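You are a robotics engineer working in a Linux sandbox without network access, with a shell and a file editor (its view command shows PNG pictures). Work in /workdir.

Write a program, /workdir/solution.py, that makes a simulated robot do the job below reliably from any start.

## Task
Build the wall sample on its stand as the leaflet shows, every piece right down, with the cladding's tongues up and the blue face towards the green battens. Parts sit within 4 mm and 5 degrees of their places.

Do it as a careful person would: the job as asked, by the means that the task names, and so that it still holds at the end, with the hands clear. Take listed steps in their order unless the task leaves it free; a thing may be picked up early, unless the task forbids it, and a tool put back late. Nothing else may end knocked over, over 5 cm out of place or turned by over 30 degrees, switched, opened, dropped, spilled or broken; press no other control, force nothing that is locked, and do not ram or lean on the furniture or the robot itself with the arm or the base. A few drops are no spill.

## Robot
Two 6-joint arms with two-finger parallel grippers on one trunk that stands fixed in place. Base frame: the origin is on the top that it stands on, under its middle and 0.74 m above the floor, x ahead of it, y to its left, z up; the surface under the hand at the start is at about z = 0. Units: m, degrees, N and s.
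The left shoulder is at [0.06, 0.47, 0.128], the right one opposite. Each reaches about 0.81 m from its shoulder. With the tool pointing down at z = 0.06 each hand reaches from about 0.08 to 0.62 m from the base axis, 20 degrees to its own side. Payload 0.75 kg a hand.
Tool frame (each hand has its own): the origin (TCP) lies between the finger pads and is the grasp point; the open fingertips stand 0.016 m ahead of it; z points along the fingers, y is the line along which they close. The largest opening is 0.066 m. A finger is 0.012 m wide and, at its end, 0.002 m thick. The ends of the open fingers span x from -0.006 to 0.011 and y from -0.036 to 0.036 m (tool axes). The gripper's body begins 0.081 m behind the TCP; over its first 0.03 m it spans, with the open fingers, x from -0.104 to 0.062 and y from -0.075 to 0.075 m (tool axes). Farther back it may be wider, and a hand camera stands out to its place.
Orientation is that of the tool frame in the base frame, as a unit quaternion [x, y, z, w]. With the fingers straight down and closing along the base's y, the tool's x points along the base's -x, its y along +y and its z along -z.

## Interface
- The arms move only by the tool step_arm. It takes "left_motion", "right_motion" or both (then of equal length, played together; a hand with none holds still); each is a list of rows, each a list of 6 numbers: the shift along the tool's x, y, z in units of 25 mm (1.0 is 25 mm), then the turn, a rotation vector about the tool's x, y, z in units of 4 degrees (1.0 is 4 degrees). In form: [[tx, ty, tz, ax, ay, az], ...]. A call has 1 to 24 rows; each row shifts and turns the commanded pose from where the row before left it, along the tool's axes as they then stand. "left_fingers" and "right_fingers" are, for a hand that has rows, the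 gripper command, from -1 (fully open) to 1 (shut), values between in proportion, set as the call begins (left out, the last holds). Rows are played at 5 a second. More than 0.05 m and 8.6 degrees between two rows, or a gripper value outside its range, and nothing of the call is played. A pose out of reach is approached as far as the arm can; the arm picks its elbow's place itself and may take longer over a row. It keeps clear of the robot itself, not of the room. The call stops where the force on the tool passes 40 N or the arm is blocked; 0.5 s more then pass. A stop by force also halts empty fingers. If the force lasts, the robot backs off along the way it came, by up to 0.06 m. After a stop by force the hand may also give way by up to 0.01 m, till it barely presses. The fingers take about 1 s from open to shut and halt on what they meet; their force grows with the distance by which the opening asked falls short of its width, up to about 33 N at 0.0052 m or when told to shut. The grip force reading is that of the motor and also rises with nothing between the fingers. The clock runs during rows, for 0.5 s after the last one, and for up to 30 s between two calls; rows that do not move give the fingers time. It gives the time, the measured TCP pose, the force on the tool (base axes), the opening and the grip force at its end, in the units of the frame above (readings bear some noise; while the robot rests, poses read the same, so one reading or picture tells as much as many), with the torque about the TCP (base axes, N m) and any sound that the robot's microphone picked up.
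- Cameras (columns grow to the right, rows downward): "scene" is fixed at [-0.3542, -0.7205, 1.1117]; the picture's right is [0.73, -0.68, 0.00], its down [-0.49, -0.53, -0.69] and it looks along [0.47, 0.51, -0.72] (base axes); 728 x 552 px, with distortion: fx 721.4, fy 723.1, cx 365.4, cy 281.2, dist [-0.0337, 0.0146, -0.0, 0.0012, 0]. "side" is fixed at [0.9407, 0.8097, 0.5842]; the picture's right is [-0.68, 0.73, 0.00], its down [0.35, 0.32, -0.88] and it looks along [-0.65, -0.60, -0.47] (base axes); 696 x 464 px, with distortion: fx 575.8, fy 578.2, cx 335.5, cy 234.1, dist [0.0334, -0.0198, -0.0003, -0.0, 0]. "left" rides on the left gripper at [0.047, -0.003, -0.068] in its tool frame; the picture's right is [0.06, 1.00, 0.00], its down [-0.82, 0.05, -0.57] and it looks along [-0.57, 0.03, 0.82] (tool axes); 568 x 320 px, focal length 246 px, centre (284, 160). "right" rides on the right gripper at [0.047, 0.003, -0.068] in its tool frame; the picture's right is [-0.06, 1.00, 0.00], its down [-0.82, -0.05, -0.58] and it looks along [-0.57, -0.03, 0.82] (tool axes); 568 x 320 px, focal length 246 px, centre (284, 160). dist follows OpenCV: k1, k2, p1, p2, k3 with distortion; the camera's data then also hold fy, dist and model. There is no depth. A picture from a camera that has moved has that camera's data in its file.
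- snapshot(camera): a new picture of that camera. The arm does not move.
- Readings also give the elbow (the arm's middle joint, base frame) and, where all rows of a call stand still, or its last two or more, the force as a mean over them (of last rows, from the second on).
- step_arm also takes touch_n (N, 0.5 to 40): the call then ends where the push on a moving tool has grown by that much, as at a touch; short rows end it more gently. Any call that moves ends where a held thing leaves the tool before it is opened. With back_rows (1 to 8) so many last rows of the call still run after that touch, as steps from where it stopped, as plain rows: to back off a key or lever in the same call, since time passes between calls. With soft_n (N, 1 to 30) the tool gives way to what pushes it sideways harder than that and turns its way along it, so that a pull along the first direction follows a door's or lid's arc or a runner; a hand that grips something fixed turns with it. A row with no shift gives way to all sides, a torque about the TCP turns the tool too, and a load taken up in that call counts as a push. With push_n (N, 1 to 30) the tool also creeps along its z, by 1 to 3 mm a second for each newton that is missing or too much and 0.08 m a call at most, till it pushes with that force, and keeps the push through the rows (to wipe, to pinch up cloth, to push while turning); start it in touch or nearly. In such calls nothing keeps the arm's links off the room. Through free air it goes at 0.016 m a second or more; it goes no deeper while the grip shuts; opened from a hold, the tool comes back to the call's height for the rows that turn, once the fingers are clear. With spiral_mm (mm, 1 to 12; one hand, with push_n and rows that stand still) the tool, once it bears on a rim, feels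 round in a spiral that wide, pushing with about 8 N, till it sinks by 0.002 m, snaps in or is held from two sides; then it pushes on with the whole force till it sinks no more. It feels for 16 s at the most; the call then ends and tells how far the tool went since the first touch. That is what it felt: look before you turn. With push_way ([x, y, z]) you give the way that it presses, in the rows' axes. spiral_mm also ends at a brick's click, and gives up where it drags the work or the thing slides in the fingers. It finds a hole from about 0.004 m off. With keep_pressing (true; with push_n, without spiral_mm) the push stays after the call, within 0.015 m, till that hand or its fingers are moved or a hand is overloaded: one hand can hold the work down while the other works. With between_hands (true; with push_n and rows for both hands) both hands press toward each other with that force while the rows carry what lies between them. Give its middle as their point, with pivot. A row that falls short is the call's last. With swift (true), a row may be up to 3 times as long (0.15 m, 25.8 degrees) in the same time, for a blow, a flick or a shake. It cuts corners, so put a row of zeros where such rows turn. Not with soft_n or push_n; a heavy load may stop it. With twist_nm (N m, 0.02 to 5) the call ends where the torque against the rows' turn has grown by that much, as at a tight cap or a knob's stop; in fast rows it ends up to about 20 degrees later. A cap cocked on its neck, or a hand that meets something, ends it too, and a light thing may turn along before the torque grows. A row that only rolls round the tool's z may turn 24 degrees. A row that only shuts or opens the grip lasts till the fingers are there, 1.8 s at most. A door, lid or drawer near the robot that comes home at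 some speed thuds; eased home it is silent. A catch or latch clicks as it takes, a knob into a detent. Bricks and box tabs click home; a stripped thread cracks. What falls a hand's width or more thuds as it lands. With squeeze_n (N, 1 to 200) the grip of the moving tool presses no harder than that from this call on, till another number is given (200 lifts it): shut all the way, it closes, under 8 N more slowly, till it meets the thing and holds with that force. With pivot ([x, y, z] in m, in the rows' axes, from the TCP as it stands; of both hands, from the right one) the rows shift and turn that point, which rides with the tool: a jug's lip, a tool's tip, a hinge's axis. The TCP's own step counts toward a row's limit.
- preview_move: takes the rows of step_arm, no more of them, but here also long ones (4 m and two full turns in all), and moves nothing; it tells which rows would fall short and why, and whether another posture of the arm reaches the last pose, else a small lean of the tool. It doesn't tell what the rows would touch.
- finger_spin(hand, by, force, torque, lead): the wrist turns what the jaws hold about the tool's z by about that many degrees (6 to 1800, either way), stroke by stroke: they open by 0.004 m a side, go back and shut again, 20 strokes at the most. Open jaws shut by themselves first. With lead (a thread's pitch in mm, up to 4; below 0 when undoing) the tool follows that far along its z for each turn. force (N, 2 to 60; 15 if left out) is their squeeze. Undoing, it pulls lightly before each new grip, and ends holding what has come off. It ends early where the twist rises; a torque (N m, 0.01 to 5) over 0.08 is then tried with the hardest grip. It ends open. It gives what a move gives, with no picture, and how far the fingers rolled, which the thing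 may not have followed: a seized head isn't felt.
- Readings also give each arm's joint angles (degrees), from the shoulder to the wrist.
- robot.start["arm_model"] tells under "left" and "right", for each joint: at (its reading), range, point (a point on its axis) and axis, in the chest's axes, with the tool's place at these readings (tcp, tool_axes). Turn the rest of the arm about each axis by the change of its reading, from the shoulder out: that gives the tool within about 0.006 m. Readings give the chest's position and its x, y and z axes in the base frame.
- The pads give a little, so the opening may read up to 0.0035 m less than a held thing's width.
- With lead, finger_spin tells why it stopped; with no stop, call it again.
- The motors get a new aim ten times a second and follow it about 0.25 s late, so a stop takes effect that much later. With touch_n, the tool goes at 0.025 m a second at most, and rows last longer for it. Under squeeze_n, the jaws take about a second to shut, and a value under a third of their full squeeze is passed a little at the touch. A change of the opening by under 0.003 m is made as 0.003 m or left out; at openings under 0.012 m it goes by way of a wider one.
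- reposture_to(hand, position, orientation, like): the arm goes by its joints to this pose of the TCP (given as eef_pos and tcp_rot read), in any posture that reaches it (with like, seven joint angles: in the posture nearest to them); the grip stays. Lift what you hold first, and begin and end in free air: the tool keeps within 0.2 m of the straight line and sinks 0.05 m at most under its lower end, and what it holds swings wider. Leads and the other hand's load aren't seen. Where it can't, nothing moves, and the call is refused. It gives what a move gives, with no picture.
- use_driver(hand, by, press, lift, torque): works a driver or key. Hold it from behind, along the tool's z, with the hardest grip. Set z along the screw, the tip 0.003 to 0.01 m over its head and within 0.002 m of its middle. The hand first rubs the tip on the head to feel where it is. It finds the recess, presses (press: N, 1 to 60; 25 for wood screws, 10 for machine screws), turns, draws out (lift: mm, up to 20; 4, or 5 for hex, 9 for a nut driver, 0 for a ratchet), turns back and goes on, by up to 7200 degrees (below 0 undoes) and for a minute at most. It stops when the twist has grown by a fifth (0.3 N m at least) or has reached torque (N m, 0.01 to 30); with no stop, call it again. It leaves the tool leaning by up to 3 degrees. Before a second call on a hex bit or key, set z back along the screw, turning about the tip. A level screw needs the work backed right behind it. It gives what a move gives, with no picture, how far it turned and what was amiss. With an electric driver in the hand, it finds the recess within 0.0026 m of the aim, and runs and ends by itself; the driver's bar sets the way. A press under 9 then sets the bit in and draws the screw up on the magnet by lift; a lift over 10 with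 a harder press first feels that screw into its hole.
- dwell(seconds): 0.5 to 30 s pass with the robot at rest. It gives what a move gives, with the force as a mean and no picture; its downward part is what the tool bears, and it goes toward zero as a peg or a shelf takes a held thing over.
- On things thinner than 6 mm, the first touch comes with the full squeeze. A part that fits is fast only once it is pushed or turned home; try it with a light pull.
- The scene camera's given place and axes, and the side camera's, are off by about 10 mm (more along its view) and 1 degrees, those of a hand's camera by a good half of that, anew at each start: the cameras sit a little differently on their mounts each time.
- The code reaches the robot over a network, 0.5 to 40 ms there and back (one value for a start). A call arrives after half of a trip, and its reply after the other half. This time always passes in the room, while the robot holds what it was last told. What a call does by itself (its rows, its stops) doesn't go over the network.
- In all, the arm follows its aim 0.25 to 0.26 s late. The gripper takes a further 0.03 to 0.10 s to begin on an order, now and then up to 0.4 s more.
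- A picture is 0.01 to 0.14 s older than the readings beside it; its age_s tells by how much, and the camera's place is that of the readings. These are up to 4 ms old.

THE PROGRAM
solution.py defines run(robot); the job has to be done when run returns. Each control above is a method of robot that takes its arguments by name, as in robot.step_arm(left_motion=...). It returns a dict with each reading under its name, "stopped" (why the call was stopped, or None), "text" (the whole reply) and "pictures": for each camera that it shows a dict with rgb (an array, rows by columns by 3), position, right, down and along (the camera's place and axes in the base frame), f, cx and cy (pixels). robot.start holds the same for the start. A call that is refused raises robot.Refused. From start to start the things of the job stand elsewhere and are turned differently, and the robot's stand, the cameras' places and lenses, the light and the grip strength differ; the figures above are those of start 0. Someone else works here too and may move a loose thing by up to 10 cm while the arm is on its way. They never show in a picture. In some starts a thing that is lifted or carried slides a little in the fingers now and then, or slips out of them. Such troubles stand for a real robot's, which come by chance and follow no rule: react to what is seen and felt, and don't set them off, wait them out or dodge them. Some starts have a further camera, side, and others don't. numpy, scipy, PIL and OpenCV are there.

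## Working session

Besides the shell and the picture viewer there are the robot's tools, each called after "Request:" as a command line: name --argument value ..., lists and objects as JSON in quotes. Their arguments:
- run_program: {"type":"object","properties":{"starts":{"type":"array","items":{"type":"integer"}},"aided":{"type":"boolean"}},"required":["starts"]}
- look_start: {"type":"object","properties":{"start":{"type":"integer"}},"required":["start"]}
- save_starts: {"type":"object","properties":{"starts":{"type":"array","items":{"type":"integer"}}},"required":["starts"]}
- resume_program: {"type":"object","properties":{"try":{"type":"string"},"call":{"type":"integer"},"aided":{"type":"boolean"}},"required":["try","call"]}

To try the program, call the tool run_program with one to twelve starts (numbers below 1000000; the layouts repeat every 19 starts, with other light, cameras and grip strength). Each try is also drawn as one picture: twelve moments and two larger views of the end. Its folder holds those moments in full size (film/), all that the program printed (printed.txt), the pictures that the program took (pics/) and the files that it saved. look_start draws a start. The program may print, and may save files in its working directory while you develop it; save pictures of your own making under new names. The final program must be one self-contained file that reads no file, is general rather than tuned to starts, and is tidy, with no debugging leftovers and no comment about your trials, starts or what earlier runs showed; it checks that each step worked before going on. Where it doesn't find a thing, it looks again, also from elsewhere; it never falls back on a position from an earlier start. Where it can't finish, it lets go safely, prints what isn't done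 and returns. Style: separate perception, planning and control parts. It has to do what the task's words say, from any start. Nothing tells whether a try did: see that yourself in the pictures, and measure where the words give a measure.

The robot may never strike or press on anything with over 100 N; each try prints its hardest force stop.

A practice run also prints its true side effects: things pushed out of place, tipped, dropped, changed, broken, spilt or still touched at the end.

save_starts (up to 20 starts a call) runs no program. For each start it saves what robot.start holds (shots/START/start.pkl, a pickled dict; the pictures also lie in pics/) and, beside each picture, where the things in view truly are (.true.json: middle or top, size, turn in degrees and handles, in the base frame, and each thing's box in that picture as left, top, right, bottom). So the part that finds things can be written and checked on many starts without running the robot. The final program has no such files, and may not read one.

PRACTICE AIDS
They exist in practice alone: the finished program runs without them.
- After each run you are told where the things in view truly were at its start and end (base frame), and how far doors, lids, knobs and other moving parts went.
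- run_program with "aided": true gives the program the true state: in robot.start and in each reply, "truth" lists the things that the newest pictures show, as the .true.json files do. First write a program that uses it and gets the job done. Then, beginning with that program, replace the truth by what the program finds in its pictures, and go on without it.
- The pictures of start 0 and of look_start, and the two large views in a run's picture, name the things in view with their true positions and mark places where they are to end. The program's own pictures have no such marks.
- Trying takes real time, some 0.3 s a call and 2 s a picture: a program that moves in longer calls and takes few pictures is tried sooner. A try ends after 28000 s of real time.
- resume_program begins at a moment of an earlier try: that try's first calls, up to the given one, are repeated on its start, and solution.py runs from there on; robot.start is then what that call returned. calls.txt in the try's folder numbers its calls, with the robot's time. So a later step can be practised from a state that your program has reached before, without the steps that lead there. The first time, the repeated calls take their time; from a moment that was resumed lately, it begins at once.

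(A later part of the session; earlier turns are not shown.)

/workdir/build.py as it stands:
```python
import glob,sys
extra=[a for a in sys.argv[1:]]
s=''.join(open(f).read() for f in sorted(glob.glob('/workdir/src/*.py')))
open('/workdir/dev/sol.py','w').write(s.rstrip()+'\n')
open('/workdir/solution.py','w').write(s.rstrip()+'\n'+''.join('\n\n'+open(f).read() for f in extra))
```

```bash
cd /workdir && python3 build.py && wc -l solution.py && sed -n 1,700p solution.py
```

```text
2167 solution.py
"""Builds the wall sample on its stand, using both arms and their hand cameras.

The file has five parts:
  models      poses, boxes, the shapes of the things and the arms' kinematics
  perception  finds the things by colour, then tracks their edges and calibrates the arms on them
  planning    grasps, regrasps on the table, viewpoints and collision-free routes
  control     moves the soft joints to where they are wanted
  job         the leaflet's steps, each one checked before the next
Lengths are in metres and angles in radians; tables of dimensions are in millimetres and degrees.
"""
from contextlib import suppress
from copy import copy
from dataclasses import dataclass, replace
from functools import cache

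import cv2
import numpy as np
from scipy.ndimage import maximum_filter
from scipy.spatial.transform import Rotation

MM = 1e-3
DEG = np.pi / 180
X, Y, Z = 0, 1, 2


# ======================================================================================
# Models
# ======================================================================================

def shift(offset):
    """Poses that only translate; like turn(), it takes whole arrays."""
    offset = np.asarray(offset, float)
    pose = np.tile(np.eye(4), offset.shape[:-1] + (1, 1))
    pose[..., :3, 3] = offset
    return pose


def turn(axis, angle):
    angle = np.asarray(angle, float)
    i, j = (axis + 1) % 3, (axis + 2) % 3
    pose = np.tile(np.eye(4), angle.shape + (1, 1))
    pose[..., i, i] = pose[..., j, j] = np.cos(angle)
    pose[..., j, i] = np.sin(angle)
    pose[..., i, j] = -np.sin(angle)
    return pose


def raised(height):
    return shift(np.multiply.outer(height, [0, 0, 1]))


def inverse(pose):
    result = np.zeros_like(pose)
    result[..., :3, :3] = pose[..., :3, :3].swapaxes(-1, -2)
    result[..., :3, 3:] = -result[..., :3, :3] @ pose[..., :3, 3:]
    result[..., 3, 3] = 1
    return result


def transform(pose, points):
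    return points @ pose[..., :3, :3].swapaxes(-1, -2) + pose[..., None, :3, 3]


def pose_of(vector):
    """The pose of six numbers: a translation, then a rotation vector."""
    pose = shift(vector[:3])
    pose[:3, :3] = cv2.Rodrigues(np.array(vector[3:], float))[0]
    return pose


def vector_of(pose):
    return np.r_[pose[:3, 3], Rotation.from_matrix(pose[:3, :3]).as_rotvec()]


def steps(start, goal, stride):
    """Poses that lead straight to the goal, no farther apart than the stride (a turn counts at 0.12 m from the origin)."""
    motion = vector_of(inverse(start) @ goal)
    count = int(max(norm(motion[:3]), 0.12 * norm(motion[3:])) / stride) + 1
    return start @ np.array([pose_of(motion * (step + 1) / count) for step in range(count)])


def adjoint(pose):
    """Turns a small motion in the axes of pose into a twist about the base origin."""
    rotation = pose[:3, :3]
    return np.block([[rotation, np.cross(pose[:3, 3], rotation.T).T], [np.zeros((3, 3)), rotation]])


def norm(vectors):
    return np.linalg.norm(vectors, axis=-1)


def spread(mm, degrees):
    """Standard deviations of a pose, along and about its three axes."""
    return np.r_[np.broadcast_to(mm, 3) * MM, np.broadcast_to(degrees, 3) * DEG]




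@dataclass
class Boxes:
    """Oriented boxes: poses (..., n, 4, 4) of their middles and half sizes (n, 3)."""
    poses: np.ndarray
    halves: np.ndarray

    @staticmethod
    def of(*limits):
        """From rows of (x0, x1, y0, y1, z0, z1) in millimetres."""
        limits = np.reshape(limits, (-1, 3, 2)) * MM
        return Boxes(shift(limits.mean(2)), np.abs(limits[..., 1] - limits[..., 0]) / 2)

    @staticmethod
    def join(groups):
        return Boxes(np.concatenate([g.poses for g in groups], -3), np.concatenate([g.halves for g in groups]))

    def __getitem__(self, which):
        return Boxes(self.poses[..., which, :, :], self.halves[which])

    def at(self, pose):
        return Boxes(pose[..., None, :, :] @ self.poses, self.halves)

    def grown(self, margin):
        return Boxes(self.poses, self.halves + margin)

    def corners(self):
        return transform(self.poses, CORNERS * self.halves[:, None])

    def bottom(self):
        depth = (np.abs(self.poses[..., 2, :3]) * self.halves).sum(-1)
        return (self.poses[..., 2, 3] - depth).min(-1)

    def top(self):
        return self.corners()[..., 2].max((-1, -2))

    def edges(self):
        pairs = [(a, b) for a in range(8) for b in range(a) if bin(a ^ b).count("1") == 1]
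        return self.corners()[:, pairs].reshape(-1, 2, 3)

    def local(self, points):
        """Coordinates (3, boxes, points) of points in the axes of each box."""
        to_local = inverse(self.poses).swapaxes(0, 1)[:3]
        return to_local[..., :3] @ points.T + to_local[..., 3:]

    def distance(self, points):
        """Signed distance of each point from the nearest box, taken along that box's axes."""
        return (np.abs(self.local(points)) - self.halves.T[..., None]).max(0).min(0)

    def hide(self, eye, points):
        """Which points the boxes hide from the eye."""
        start = self.local(points)
        ray = self.local(eye[None]) - start + 1e-12
        middle, reach = -start / ray, self.halves.T[..., None] / np.abs(ray)
        enter, leave = (middle - reach).max(0), (middle + reach).min(0)
        return ((leave > np.maximum(enter, 0)) & (enter < 1)).any(0)

    def gap(self, others, enough=0.06):
        """Least separation from the other boxes (negative in overlap), for each leading index."""
        mine = self.poses.reshape(-1, len(self.halves), 4, 4)
        outside = np.maximum(np.abs(others.local(mine[..., :3, 3].reshape(-1, 3))) - others.halves.T[..., None], 0)
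        rough = np.square(outside).sum(0).reshape(len(others.halves), len(mine), len(self.halves))
        other, case, box = np.nonzero(rough < (norm(self.halves) + enough) ** 2)
        gaps = separation(inverse(others.poses)[other] @ mine[case, box], others.halves[other], self.halves[box])
        least = np.full(len(mine), enough)
        np.minimum.at(least, case, gaps)
        return least.reshape(self.poses.shape[:-3])


def separation(poses, half_a, half_b):
    """Separating-axis distance between boxes at the origin and boxes at poses."""
    rotation, offset = poses[:, :3, :3], poses[:, :3, 3]
    size = np.abs(rotation)
    face_a = np.abs(offset) - half_a - (size * half_b[:, None]).sum(2)
    face_b = np.abs((rotation * offset[..., None]).sum(1)) - half_b - (size * half_a[..., None]).sum(1)
    i, j = [1, 2, 0], [2, 0, 1]
    across = (np.abs(offset[:, j, None] * rotation[:, i] - offset[:, i, None] * rotation[:, j])
              - half_a[:, i, None] * size[:, j] - half_a[:, j, None] * size[:, i]
              - half_b[:, None, i] * size[:, :, j] - half_b[:, None, j] * size[:, :, i])
    across = (across - 1e-6) / np.sqrt(np.maximum(1 - size ** 2, 1e-12))
    return np.maximum(np.maximum(face_a, face_b).max(1), across.max((1, 2)))


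# ---- The arms ------------------------------------------------------------------------

HANDS = ("left", "right")
ELBOW = np.array([0.06, 0, 0.3])
FOREARM, WRIST_TO_TCP = 0.3, 0.2
FULL_OPENING = 0.066
JOINT_RANGE = np.array([[-62, 76], [-85, 68], [22, 156], [-150, 150], [15, 121], [-166, 166]]) * DEG
FOLD, MOST_FOLD = np.array([0, 0, 1, 0, 0.19, 0]), 160.5 * DEG  # elbow and wrist together bring the hand to the shoulder

ARM_FOOT = Boxes.of((-100, 100, -100, 100, -128, -104), (-210, -60, -60, 60, -128, -70), (-70, 70, -70, 70, -104, 35))
UPPER_ARM = Boxes.of((-28, 28, -45, 45, 40, 270), (-28, 90, -45, 45, 270, 330))
LOWER_ARM = Boxes.of((-32, 32, -38, 38, -25, 262))
PALM = Boxes.of((-25, 25, -75, 75, -100, -72), (25, 62, -11, 11, -92, -69), (-110, -25, -27, 27, -138, -88),
                (-35, 35, -35, 35, -230, -100))
FINGER = ((-7, 10, 4.5, 6, 16), (-10, 11, 7.5, -2, 6), (-14, 14, 11, -10, -2), (-18, 18, 15, -21, -10),
          (-22, 22, 19, -32, -21), (-25, 25, 22, -50, -32), (-29, 29, 26, -72, -50))
MAST = Boxes.of((-55, 48, -48, 48, 0, 90), (-120, 25, -30, 30, 90, 330), (-260, -25, -90, 90, 330, 900))


def finger_boxes(opening):
    half = opening / 2 / MM
    return Boxes.of(*[(x0, x1, side * half, side * (half + thick), z0, z1)
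                      for x0, x1, thick, z0, z1 in FINGER for side in (-1, 1)])


def hand_boxes(opening):
    return Boxes.join([finger_boxes(opening), PALM])


def link_frames(shoulder, q):
    """Frames after each joint, the last one moved on to the TCP, for joint angles (..., 6)."""
    waist = shift(shoulder) @ turn(Z, q[..., 0])
    upper = waist @ turn(Y, q[..., 1])
    elbow = upper @ shift(ELBOW) @ turn(Y, q[..., 2])
    lower = elbow @ turn(Z, q[..., 3])
    wrist = lower @ raised(FOREARM) @ turn(Y, q[..., 4])
    return waist, upper, elbow, lower, wrist, wrist @ turn(Z, q[..., 5]) @ raised(WRIST_TO_TCP)


def wrist_reach(elbow):
    """The wrist's distance from the shoulder at this elbow angle."""
    return np.hypot(ELBOW[X] + FOREARM * np.sin(elbow), ELBOW[Z] + FOREARM * np.cos(elbow))


def joint_angles(shoulder, tool):
    """Inverse kinematics, elbow up; a pose out of reach gives an elbow outside JOINT_RANGE."""
    wrist = tool[..., :3, 3] - WRIST_TO_TCP * tool[..., :3, 2] - shoulder
    upper, crook = norm(ELBOW), np.arctan2(ELBOW[0], ELBOW[2])
    bend = np.arccos(np.clip((norm(wrist) ** 2 - upper ** 2 - FOREARM ** 2) / (2 * upper * FOREARM), -1, 1))
    lean = (np.arctan2(norm(wrist[..., :2]), wrist[..., 2])
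            - np.arctan2(FOREARM * np.sin(bend), upper + FOREARM * np.cos(bend)))
    waist = np.arctan2(wrist[..., 1], wrist[..., 0])
    rest = turn(Y, -lean - bend) @ turn(Z, -waist) @ tool
    return np.stack([waist, lean - crook, bend + crook, np.arctan2(rest[..., 1, 2], rest[..., 0, 2]),
                     np.arccos(np.clip(rest[..., 2, 2], -1, 1)), np.arctan2(rest[..., 2, 1], -rest[..., 2, 0])], -1)


def backed_off(tools, distances):
    """Tool poses (..., distances, 4, 4) moved as nearly upward as the plane of the pads allows."""
    closing = tools[..., :3, 1]
    up = [0, 0, 1] - closing * closing[..., 2:]
    return shift((up / np.maximum(norm(up)[..., None], 0.1))[..., None, :] * np.c_[distances]) @ tools[..., None, :, :]


def mirrored(hand, q):
    """The posture of this hand that mirrors a posture of the right one."""
    return q * [-1, 1, 1, -1, 1, -1] if hand == "left" else q


def read_pose(reply, hand):
    pose = shift(reply[f"{hand}_eef_pos"])
    pose[:3, :3] = Rotation.from_quat(reply[f"{hand}_tcp_rot"]).as_matrix()
    return pose


def camera_pose(picture):
    pose = shift(picture["position"])
    pose[:3, :3] = Rotation.from_matrix(np.c_[picture["right"], picture["down"], picture["along"]]).as_matrix()
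    return pose


# ---- The things ----------------------------------------------------------------------
# Each kind is drawn upright, with the origin in the middle of its underside.

TABLE, DARK, WHITE, PINE, CEDAR, WOOL, GREEN, BROWN, BLUE = range(9)

HALF_TURN = turn(Z, np.pi)
UPRIGHT = np.eye(4)
ON_FACE = [turn(Y, np.pi / 2), turn(Y, -np.pi / 2)]
ON_SIDE = [turn(X, np.pi / 2), turn(X, -np.pi / 2)]
UPSIDE_DOWN = turn(X, np.pi)


def outline(x0, x1, y0, y1, z):
    ring = np.array([(x0, y0, z), (x1, y0, z), (x1, y1, z), (x0, y1, z)]) * MM
    return np.stack([ring, np.roll(ring, 1, 0)], 1)


def prism(half_profile, half_length):
    """The edges of a bar along y, from one half of its (x, z) profile."""
    profile = np.r_[half_profile, np.multiply(half_profile, [-1, 1])[::-1]]
    near, far = (np.insert(profile, Y, y, 1) * MM for y in (-half_length, half_length))
    return np.concatenate([np.stack(pair, 1) for pair in ((near, far), (near, np.roll(near, 1, 0)), (far, np.roll(far, 1, 0)))])


def bevelled(x, y, z0, z1, bevel, *plain):
    """The edges of a block that is chamfered round both ends and of further plain ones, and boxes that lie inside them."""
    rings = [outline(inset - x / 2, x / 2 - inset, inset - y / 2, y / 2 - inset, height)
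             for inset, height in ((bevel, z0), (0, z0 + bevel), (0, z1 - bevel), (bevel, z1))]
    posts = [np.stack([lower[:, 0], upper[:, 0]], 1) for lower, upper in zip(rings, rings[1:])]
    core = [block(x - 2 * inset, y - 2 * inset, z0 + bevel - inset, z1 - bevel + inset) for inset in (0, bevel / 2, bevel)]
    return dict(marks=[*rings, *posts, *[Boxes.of(box).edges() for box in plain]], core=Boxes.of(*core, *plain))


class Kind:
    """The shape of a thing, with what the cameras and the fingers can use of it.

    colours  one for each box
    marks    outlines of slots and holes
    rests    the ways it can lie on the table
    grips    (closing axis, width, points between the pads)
    twins    the turns about its middle that leave it as it was
    bulk     further boxes that take up room but have no edges to go by
    core     for a chamfered thing, boxes that lie inside it; its marks are then all of its edges
    """

    def __init__(self, name, boxes, colours, marks=(), rests=(UPRIGHT,), grips=(), twins=(UPRIGHT, HALF_TURN), bulk=(), core=None):
        self.name, self.boxes, self.colours, self.grips = name, boxes, np.array(colours), grips
        self.solid = Boxes.join([boxes, Boxes.of(*bulk)])
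        self.height, self.volume = boxes.top(), 8 * boxes.halves.prod(1).sum()
        self.middle = boxes.poses[0, :3, 3] * [0, 0, 1]
        self.twins = [shift(self.middle) @ twin @ shift(-self.middle) for twin in twins]
        self.rests = [self.laid(rest) for rest in rests]
        self.core = core or boxes
        edges = np.concatenate(marks if core else [boxes.edges(), *marks])
        self.edges = edges[np.unique(np.c_[edges.sum(1), np.abs(edges[:, 0] - edges[:, 1])].round(5),
                                     axis=0, return_index=True)[1]]
        spots = np.array([np.roll([side, a, b], axis) for axis in (X, Y, Z) for side in (-1, 1)
                          for a in (-0.6, 0, 0.6) for b in (-0.6, 0, 0.6)])
        self.skin = transform(boxes.poses, spots * (boxes.halves[:, None] + 0.5 * MM)).reshape(-1, 3)
        self.skin_colours = np.repeat(colours, len(spots))

    def laid(self, rotation):
        """The pose with this rotation that rests on z = 0 with its middle over the origin."""
        pose = rotation @ shift(-self.middle)
        return raised(-self.solid.at(pose).bottom()) @ pose

    def same(self, a, b):
        return any(np.allclose(a @ twin, b, atol=1e-4) for twin in self.twins)

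    def centre(self, pose):
        return transform(pose, self.middle[None])[..., 0, :]

    def footing(self, pose):
        """A level frame under the thing's middle, at the height of its lowest corner."""
        return shift([*self.centre(pose)[:2], self.boxes.at(pose).bottom()])

    def lookalikes(self, pose):
        """Poses that could be taken for this one: rolled over, turned end for end or slid along its length."""
        length = self.boxes.halves[0].argmax()
< truncated lines 344-403 >
...[0]),
                  grips=[(axis, width, [(0, 0, z) for z in (108, 85)]) for axis, width in ((X, 58), (Y, 60.5))],
                  twins=ALL_TWINS, **bevelled(58, 60.5, 0, 119.5, 3))
STUD = Kind("stud", Boxes.of(block(58, 45, 0, 120), block(30, 16, 120, 146)), [PINE, PINE],
            rests=(UPRIGHT, ON_FACE[0], ON_SIDE[0]),
            grips=[(Y, 16, [(0, 0, 139), (0, 0, 142)]), (X, 30, [(0, 0, 139), (0, 0, 142)]),
                   (Y, 45, [(0, 0, 105), (0, 0, 80)]), (X, 58, [(0, 0, 105), (0, 0, 80)])],
            **bevelled(30, 16, 110, 148, 3, block(58, 45, 0, 120)))
PLATE = Kind("top plate", Boxes.of(block(58, 152, 0, 30)), [PINE],
             marks=[outline(-16, 16, 44.5 * s, 62 * s, z) for s in (-1, 1) for z in (0, 30)],
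             rests=(UPRIGHT, ON_FACE[0], ON_SIDE[0]),
             grips=[(X, 58, [(0, y, z) for z in (21, 28) for y in (0, -20, 20, -45, 45)]), (Z, 30, [(0, y, 15) for y in (0, -30, 30)])],
             twins=ALL_TWINS)

STAND = Kind("stand",
             Boxes.of(block(230, 200, 0, 33.7), (-53, 5, -76, 76, 33.7, 64),
                      *[(-39, -9, 45.5 * s, 61.5 * s, 64, 80) for s in (-1, 1)],
                      *[(61.4, 87.1, 66.3 * s, 79.5 * s, 33.7, 158) for s in (-1, 1)]),
             [PINE] * 6,
             marks=[outline(x0, x1, -76.6, 76.6, 33.7) for x0, x1 in ((-90.3, -76), (-72.3, -56.5), (8.5, 31.5))]
             + [outline(34.8, 60.5, 25.1 * s, 64.2 * s, 33.7) for s in (-1, 1)], twins=(UPRIGHT,))
RACK = Kind("rack", Boxes.of(block(250, 190, 0, 24)), [DARK])
RACK_FLOOR, RACK_LEAN = 6 * MM, 7.5 * DEG
RACK_SLOTS = [side @ shift([x * MM, 0, RACK_FLOOR]) for side in (UPRIGHT, HALF_TURN) for x in (95, 35, -25)]
RACK_POCKETS = [shift([x * MM, y * MM, RACK_FLOOR]) @ turn(Z, yaw) for x in (-90, 90) for y in (-45, 45) for yaw in (0, np.pi / 2)]
LEAFLET = Kind("leaflet", Boxes.of((-210, 210, 0, 4, 2, 299)).at(shift([0, -0.094, 0]) @ turn(X, -27 * DEG)), [WHITE],
               twins=(UPRIGHT,), bulk=[(-208, 208, z / 2 - 86, 97 - z / 6, z - 30, z) for z in range(30, 241, 30)])
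SHEETS = (FIBRE, STRAND, PLASTER)


# ======================================================================================
# Perception
# ======================================================================================

class Belief:
    """One Gaussian over everything that is uncertain: arm errors and the poses of things."""

    def __init__(self):
        self.mean, self.cov = np.zeros(0), np.zeros((0, 0))

    def add(self, sigma):
        slot = len(self.mean) + np.arange(len(sigma))
        self.mean, self.cov = np.pad(self.mean, (0, len(sigma))), np.pad(self.cov, (0, len(sigma)))
        self.fade(slot, sigma)
        return slot

    def drop(self, slot):
        """Takes back the numbers that were added last."""
        self.mean, self.cov = self.mean[:slot[0]], self.cov[:slot[0], :slot[0]]

    def fade(self, slot, sigma, keep=0.0):
        """Keeps a share of what is known of these numbers and adds new uncertainty."""
        self.mean[slot] *= keep
        self.cov[slot] *= keep
        self.cov[:, slot] *= keep
        self.cov[slot, slot] += np.square(sigma)


class ArmModel:
    """Where an arm and its camera truly are, given the joint angles that its motors read."""

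    OFFSET = np.array([1.5, 1.2, 1.2, 2.5, 2.5, 2.5]) * DEG
    DRIFT = np.array([0.07, 0.07, 0.1, 0.12, 0.12, 0.1]) * DEG
    LOAD_FLEX = np.array([0, 0.1, 0.2, 0.2, 0.2, 0.1]) * DEG
    BASE = np.array([1.5, 1.5, 1.0]) * MM
    MOUNT = spread(5, 0.7)

    def __init__(self, start, hand, belief):
        self.hand, self.belief = hand, belief
        self.shoulder = np.add(start["arm_model"][hand]["point"][1], start["chest position"])
        self.range = np.sort(mirrored(hand, JOINT_RANGE.T), 0)
        self.nominal_mount = inverse(read_pose(start, hand)) @ camera_pose(start["pictures"][hand])
        self.offset, self.drift, self.base, self.mount = map(belief.add, (self.OFFSET, self.DRIFT, self.BASE, self.MOUNT))
        self.read(start)
        self.seen_at, self.table_shade = self.q, None
        self.troubles = []  # postures in which a step went wrong

    def read(self, reply):
        self.q = joint_angles(self.shoulder, read_pose(reply, self.hand))
        self.opening = reply[f"{self.hand}_gripper_width"]

    def errors(self):
        mean = self.belief.mean
        return self.shoulder + mean[self.base], mean[self.offset] + mean[self.drift]

    def frames(self, q=None):
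        shoulder, offset = self.errors()
        return link_frames(shoulder, (self.q if q is None else q) + offset)

    def pose(self, q=None):
        return self.frames(q)[-1]

    def camera_mount(self):
        return self.nominal_mount @ pose_of(self.belief.mean[self.mount])

    def solve(self, tool):
        """The joint readings at which the tool truly has this pose."""
        shoulder, offset = self.errors()
        return joint_angles(shoulder, tool) - offset

    def slack(self, q):
        """How far the nearest joint is from the end of its range; near full stretch, 4 mm of reach count as a degree."""
        reach_left = wrist_reach(JOINT_RANGE[2, 0]) - wrist_reach(q[..., 2])
        return np.minimum.reduce([(q - self.range[0]).min(-1), (self.range[1] - q).min(-1), MOST_FOLD - q @ FOLD, reach_left / 0.004 * DEG])

    def links(self, q=None):
        frames = self.frames(q)
        return Boxes.join([UPPER_ARM.at(frames[1]), LOWER_ARM.at(frames[3])])

    def foot(self):
        return ARM_FOOT.at(shift(self.shoulder))

    def boxes(self, q=None):
        return Boxes.join([self.links(q), hand_boxes(self.opening).at(self.pose(q))])

    def jacobian(self, q=None):
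        """The twist of the tool for a change of each uncertain number."""
        result = np.zeros((6, len(self.belief.mean)))
        axes = [adjoint(frame)[:, 3 + axis] for frame, axis in zip(self.frames(q), (Z, Y, Y, Z, Y, Z))]
        result[:, self.offset] = result[:, self.drift] = np.transpose(axes)
        result[:3, self.base] = np.eye(3)
        return result

    def moved_to(self, q):
        """The part of the error that depends on posture fades as the posture changes."""
        keep = np.exp(-norm(q - self.seen_at) / 0.6)
        self.belief.fade(self.drift, self.DRIFT * np.sqrt(1 - keep ** 2), keep)
        self.seen_at = q

    def load_changed(self):
        self.belief.fade(self.drift, self.LOAD_FLEX, 0.5)


class Body:
    """A thing whose pose is tracked, on the table or relative to a carrier (a hand or the stand)."""

    def __init__(self, kind, belief, pose, sigma):
        self.kind, self.belief = kind, belief
        self.slot = belief.add(sigma)
        self.put(pose, sigma)

    def put(self, pose, sigma, carrier=None, pivot=None):
        """Starts afresh from this pose; sigma holds in the axes of pivot (the thing's footing if left out)."""
        pivot = self.kind.footing(pose) if pivot is None else pivot
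        self.carrier = carrier
        self.pivot = pivot if carrier is None else inverse(carrier.pose()) @ pivot
        self.rest = inverse(pivot) @ pose
        self.belief.fade(self.slot, sigma)

    def frame(self):
        local = self.pivot @ pose_of(self.belief.mean[self.slot])
        return local if self.carrier is None else self.carrier.pose() @ local

    def pose(self):
        return self.frame() @ self.rest

    def on_carrier(self):
        return inverse(self.carrier.pose()) @ self.pose()

    def boxes(self):
        return self.kind.solid.at(self.pose())

    def underside(self):
        """The four lower corners, in the carrier's axes."""
        return transform(self.on_carrier(), self.kind.boxes.corners()[0, ::2])

    def jacobian(self):
        result = np.zeros((6, len(self.belief.mean))) if self.carrier is None else self.carrier.jacobian()
        result[:, self.slot] = adjoint(self.frame())
        return result

    def loosen(self, sigma):
        self.belief.fade(self.slot, sigma, 1.0)


# ---- Pictures and edges --------------------------------------------------------------

FINGER_OUTLINE = np.array([(x, y, z) for x0, x1, thick, z in ((-6.5, 8.5, 3, 17), (-23, 23, 19, -32), (-29, 29, 26, -50))
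                           for x in (x0, x1) for y in (-0.3, thick)]) * MM
SAMPLE_SPACING = 8


class View:
    """A hand camera's picture, with the postures that both arms had when it was taken."""

    def __init__(self, picture, arm, other):
        self.arm, self.opening = arm, arm.opening
        self.q = joint_angles(arm.shoulder, camera_pose(picture) @ inverse(arm.nominal_mount))
        self.robot = Boxes.join([other.boxes().grown(0.003), other.foot(), arm.foot(), arm.links(), MAST])
        self.lens = np.array([[picture["f"], 0, picture["cx"] - 0.5],
                              [0, picture.get("fy", picture["f"]), picture["cy"] - 0.5], [0, 0, 1]])
        rgb = picture["rgb"]
        if "dist" in picture:
            rgb = cv2.undistort(rgb, self.lens, np.array(picture["dist"], float))
        self.image = cv2.GaussianBlur(rgb.astype(np.float32) / 255, (0, 0), 0.5)
        self.refresh()

    def refresh(self):
        """Takes on the present calibration."""
        mount = self.arm.camera_mount()
        self.camera = self.arm.pose(self.q) @ mount
        covered = np.zeros(self.image.shape[:2], np.uint8)
        for side in (-1, 1):
            finger = (FINGER_OUTLINE + [0, self.opening / 2, 0]) * [1, side, 1]
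            cv2.fillConvexPoly(covered, cv2.convexHull(self.pixels(transform(inverse(mount), finger)).astype(np.int32)), 1)
        self.usable = cv2.dilate(covered, np.ones((9, 9), np.uint8), borderType=cv2.BORDER_CONSTANT, borderValue=1) == 0

    def jacobian(self):
        result = self.arm.jacobian(self.q)
        result[:, self.arm.mount] = adjoint(self.arm.pose(self.q) @ self.arm.camera_mount())
        return result

    def pixels(self, local):
        return (local / np.maximum(local[:, 2:], 0.005)) @ self.lens[:2].T

    def locate(self, points, occluders):
        """Pixels of points in the base frame, and which of them are in plain sight."""
        pixels = self.pixels(transform(inverse(self.camera), points))
        columns, rows = np.clip(pixels.round(), 0, np.array(self.usable.shape[::-1]) - 1).astype(int).T
        seen = self.usable[rows, columns] & ((points - self.camera[:3, 3]) @ self.camera[:3, 2] > 0.02)
        if seen.any():
            seen[seen] = ~Boxes.join([occluders, self.robot]).hide(self.camera[:3, 3], points[seen])
        return pixels, seen

    def share_seen(self, kind, pose, occluders):
        """How much of a thing is in sight, weighted by its nearness."""
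        return self.locate(transform(pose, kind.skin), occluders)[1].mean() / norm(kind.centre(pose) - self.camera[:3, 3])

    def shades_at(self, points, occluders):
        pixels, seen = self.locate(points, occluders)
        columns, rows = pixels[seen].round().astype(int).T
        return shades(self.image[rows, columns]), seen

    def clear_of_robot(self):
        """The pixels that show neither fingers nor the rest of the robot."""
        covered = np.zeros(self.image.shape[:2], np.uint8)
        for corners in transform(inverse(self.camera), self.robot.corners()):
            if corners[:, 2].min() > 0.01:
                cv2.fillConvexPoly(covered, cv2.convexHull(self.pixels(corners).astype(np.int32)), 1)
        return self.usable & (covered == 0)


@dataclass
class EdgeSamples:
    """Short pieces of a thing's edges as a view should show them."""
    pixels: np.ndarray
    along: np.ndarray   # half of each piece, in pixels
    normal: np.ndarray  # one step across it: a pixel, or more from so near that the model's flaws show
    slope: np.ndarray   # steps across the edge for a small motion of the thing, in its own axes
    weight: np.ndarray  # inverse variance of a piece that is found


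def edge_samples(view, kind, pose, occluders):
    eye = transform(inverse(pose), view.camera[None, :3, 3])[0]
    rays = kind.edges - eye
    depth, focal = norm(rays), view.lens[0, 0]
    angle = norm(rays[:, 0] / depth[:, :1] - rays[:, 1] / depth[:, 1:])
    count = np.minimum(np.round(angle * focal / SAMPLE_SPACING), 40).astype(int)
    edge = np.repeat(np.arange(len(count)), count)
    share = (np.arange(len(edge)) - (np.cumsum(count) - count)[edge] + np.array([[0.15], [0.85]])) / count[edge]
    share = share * depth[edge, 0] / (share * depth[edge, 0] + (1 - share) * depth[edge, 1])
    ends = kind.edges[edge, 0] + share[..., None] * (kind.edges[edge, 1] - kind.edges[edge, 0])

    solid = Boxes.join([occluders, kind.core.at(pose)]).grown(-0.3 * MM)
    pixels, seen = view.locate(transform(pose, ends.reshape(-1, 3)), solid)
    seen = seen.reshape(2, -1).all(0)
    pixels, points, edge = pixels.reshape(2, -1, 2)[:, seen], ends.mean(0)[seen], edge[seen]
    along, pixels = (pixels[1] - pixels[0]) / 2, pixels.mean(0)
    tangent = along / norm(along)[:, None]
    normal = tangent[:, ::-1] * [-1, 1]

    to_camera = inverse(view.camera) @ pose
    local = transform(to_camera, points)
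    push = focal / local[:, 2:] * np.c_[normal, -(normal * local[:, :2]).sum(1) / local[:, 2]] @ to_camera[:3, :3]

    step = np.maximum(0.5 * MM * norm(push), 1)[:, None]
    push /= step
    across, lengthwise = (np.abs(axis @ pixels.T - (axis * pixels).sum(1)[:, None]) for axis in (normal / step, tangent))
    crowded = ((across < 2.5) & (lengthwise < 0.75 * SAMPLE_SPACING) & (np.abs(tangent @ tangent.T) > 0.9)
               & (edge[:, None] != edge)).any(1)
    shared = 0.2 ** 2 + (0.3 * MM * norm(push)) ** 2 + 0.6 ** 2 * crowded
    weight = 1 / (0.3 ** 2 + shared * np.bincount(edge, minlength=1)[edge])
    return EdgeSamples(pixels, along, normal * step, np.c_[push, np.cross(points, push)], weight)


def edge_peaks(image, samples, radius):
    """For each sample, the offsets across it at which the picture has its clearest edges, and their clarity."""
    steps = np.arange(-radius - 1, radius + 2)
    grid = (samples.pixels[:, None, None] + steps[:, None, None] * samples.normal[:, None, None]
            + np.linspace(-1, 1, 5)[:, None] * samples.along[:, None, None]).astype(np.float32)
    profile = cv2.remap(image, grid.reshape(len(grid), -1, 2), None, cv2.INTER_LINEAR, borderMode=cv2.BORDER_REPLICATE)
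    profile = np.ascontiguousarray(profile.reshape(len(grid), len(steps), 5, 3).transpose(2, 3, 0, 1)).mean(0)
    step = np.sqrt(np.square(profile[..., 2:] - profile[..., :-2]).sum(0))
    contrast = step / ((profile[..., 2:] + profile[..., :-2]).mean(0) / 2 + 0.15)
    before, after = np.roll(step, 1, 1), np.roll(step, -1, 1)
    peak = (step > before) & (step >= after)
    peak[:, [0, -1]] = False
    fraction = np.clip(0.5 * (after - before) / np.maximum(2 * step - after - before, 1e-6), -0.5, 0.5)
    clarity = peak * contrast ** 2 / (contrast ** 2 + 0.18 ** 2)
    clearest = np.arange(len(grid))[:, None], np.argsort(-clarity, 1)[:, :3 + radius // 4]
```

```bash
cd /workdir && sed -n 340,406p solution.py
```

```text
        """Poses that could be taken for this one: rolled over, turned end for end or slid along its length."""
        length = self.boxes.halves[0].argmax()
        ups = np.array([(rest @ twin)[2, :3] for rest in self.rests for twin in self.twins])
        moves = [turn(length, np.pi / 2), turn(length, -np.pi / 2), turn(length, np.pi), turn(np.abs(pose[2, :3]).argmax(), np.pi),
                 shift(np.eye(3)[length] * 0.015), shift(np.eye(3)[length] * -0.015)]
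        found = [pose]
        for other in pose @ shift(self.middle) @ moves @ shift(-self.middle):
            other = raised(self.boxes.at(pose).bottom() - self.boxes.at(other).bottom()) @ other
            if (ups @ other[2, :3]).max() > 0.7 and not any(self.same(other, earlier) for earlier in found):
                found.append(other)
        return found[1:]

    def leanings(self, pose):
        """Poses of a sheet on edge that has tipped one way or the other, as far as the rack lets it."""
        corners = self.boxes.at(pose).corners().reshape(-1, 3)
        foot = shift(corners[np.argsort(corners[:, Z])[:len(corners) // 2]].mean(0))
        return [foot @ pose_of(np.r_[0, 0, 0, np.cross([0, 0, angle], pose[:3, X])]) @ inverse(foot) @ pose for angle in (-RACK_LEAN, RACK_LEAN)]

    def propped(self, pose):
        """Poses of a lying thing with one end or both on something low."""
        across = np.cross([0, 0, 1], pose[:3, self.boxes.halves[0].argmax()])
        for angle, lift in ((12, 0), (-12, 0), (25, 0), (-25, 0), (0, 30)) if norm(across) > 0.9 else ((0, 20),):
            tipped = shift(self.centre(pose)) @ pose_of(np.r_[0, 0, 0, across * angle * DEG]) @ shift(-self.centre(pose)) @ pose
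            yield raised(lift * MM - self.boxes.at(tipped).bottom()) @ tipped

    def levelled(self, pose):
        """The nearest pose in which the thing lies flat on the table, and the angle by which it differs."""
        up = pose[2, :3]
        axis = np.sign(up) * (np.arange(3) == np.abs(up).argmax())
        angle = np.arccos(min(axis @ up, 1))
        rotation = shift(-pose[:3, 3]) @ pose @ pose_of(np.r_[0, 0, 0, np.cross(axis, up) / np.sinc(angle / np.pi)])
        return shift(self.centre(pose) * [1, 1, 0]) @ self.laid(rotation), angle


def block(x, y, z0, z1):
    return -x / 2, x / 2, -y / 2, y / 2, z0, z1


def sheet_grips(thickness, height):
    return [(X, thickness, [(0, y, height - depth) for y in (0, -18, 18) for depth in (22, 14, 7)])]


ALL_TWINS = (UPRIGHT, HALF_TURN, UPSIDE_DOWN, HALF_TURN @ UPSIDE_DOWN)
SHEET_RESTS = (UPRIGHT, ON_SIDE[0], ON_FACE[0])

PLASTER = Kind("plasterboard", Boxes.of(block(12.5, 152, 0, 120)), [WHITE], rests=SHEET_RESTS,
               grips=sheet_grips(12.5, 120), twins=ALL_TWINS)
STRAND = Kind("strand board", Boxes.of(block(15, 152, 0, 157)), [PINE], rests=SHEET_RESTS,
              grips=sheet_grips(15, 157), twins=ALL_TWINS)
FIBRE = Kind("fibre board", Boxes.of((-11, 0, -76, 76, 0, 172), (0, 11, -76, 76, 0, 172)), [BROWN, BLUE],
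             rests=(UPRIGHT, ON_SIDE[0], *ON_FACE), grips=sheet_grips(22, 172), twins=(UPRIGHT, UPSIDE_DOWN))
CLADDING = Kind("cladding board", Boxes.of(block(19, 152, 0, 40), block(6, 152, 40, 46)), [CEDAR, CEDAR],
                marks=[prism([(3.5, 6.5), (3.5, 0), (8.3, 0), (9.5, 1.2), (9.5, 38.3), (7.5, 40.3), (3, 40.3), (3, 45), (1.8, 46)], 76)],
                core=Boxes.of(block(19, 152, 1.2, 38.3), block(15, 152, 0, 40.3), block(6, 152, 40, 45), block(3.6, 152, 45, 46)),
                rests=(UPRIGHT, ON_FACE[0], ON_SIDE[0]),
                grips=[(X, 19, [(0, y, z) for y in (0, -20, 20, -32, 32, -48, 48) for z in (24, 33)]),
                       (Z, 46, [(x, y, 23) for x in (-10, 10, -14, 14) for y in (0, -40, 40)])])
BATTEN = Kind("batten", Boxes.of(block(25, 38, 0, 158)), [GREEN], rests=(UPRIGHT, ON_FACE[0], ON_SIDE[0]),
              grips=[(Y, 38, [(x, 0, z) for z in (140, 148, 154, 110) for x in (0, -6, 6)]),
                     (X, 25, [(0, y, z) for z in (140, 148, 154, 110) for y in (0, -9, 9)])],
              twins=ALL_TWINS, **bevelled(25, 38, 0, 158, 1.2))
INSULATION = Kind("insulation block", Boxes.of(block(58, 60.5, 0, 119.5)), [WOOL], rests=(UPRIGHT, ON_FACE[0], ON_SIDE[0]),
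                  grips=[(axis, width, [(0, 0, z) for z in (108, 85)]) for axis, width in ((X, 58), (Y, 60.5))],
                  twins=ALL_TWINS, **bevelled(58, 60.5, 0, 119.5, 3))
STUD = Kind("stud", Boxes.of(block(58, 45, 0, 120), block(30, 16, 120, 146)), [PINE, PINE],
            rests=(UPRIGHT, ON_FACE[0], ON_SIDE[0]),
            grips=[(Y, 16, [(0, 0, 139), (0, 0, 142)]), (X, 30, [(0, 0, 139), (0, 0, 142)]),
```

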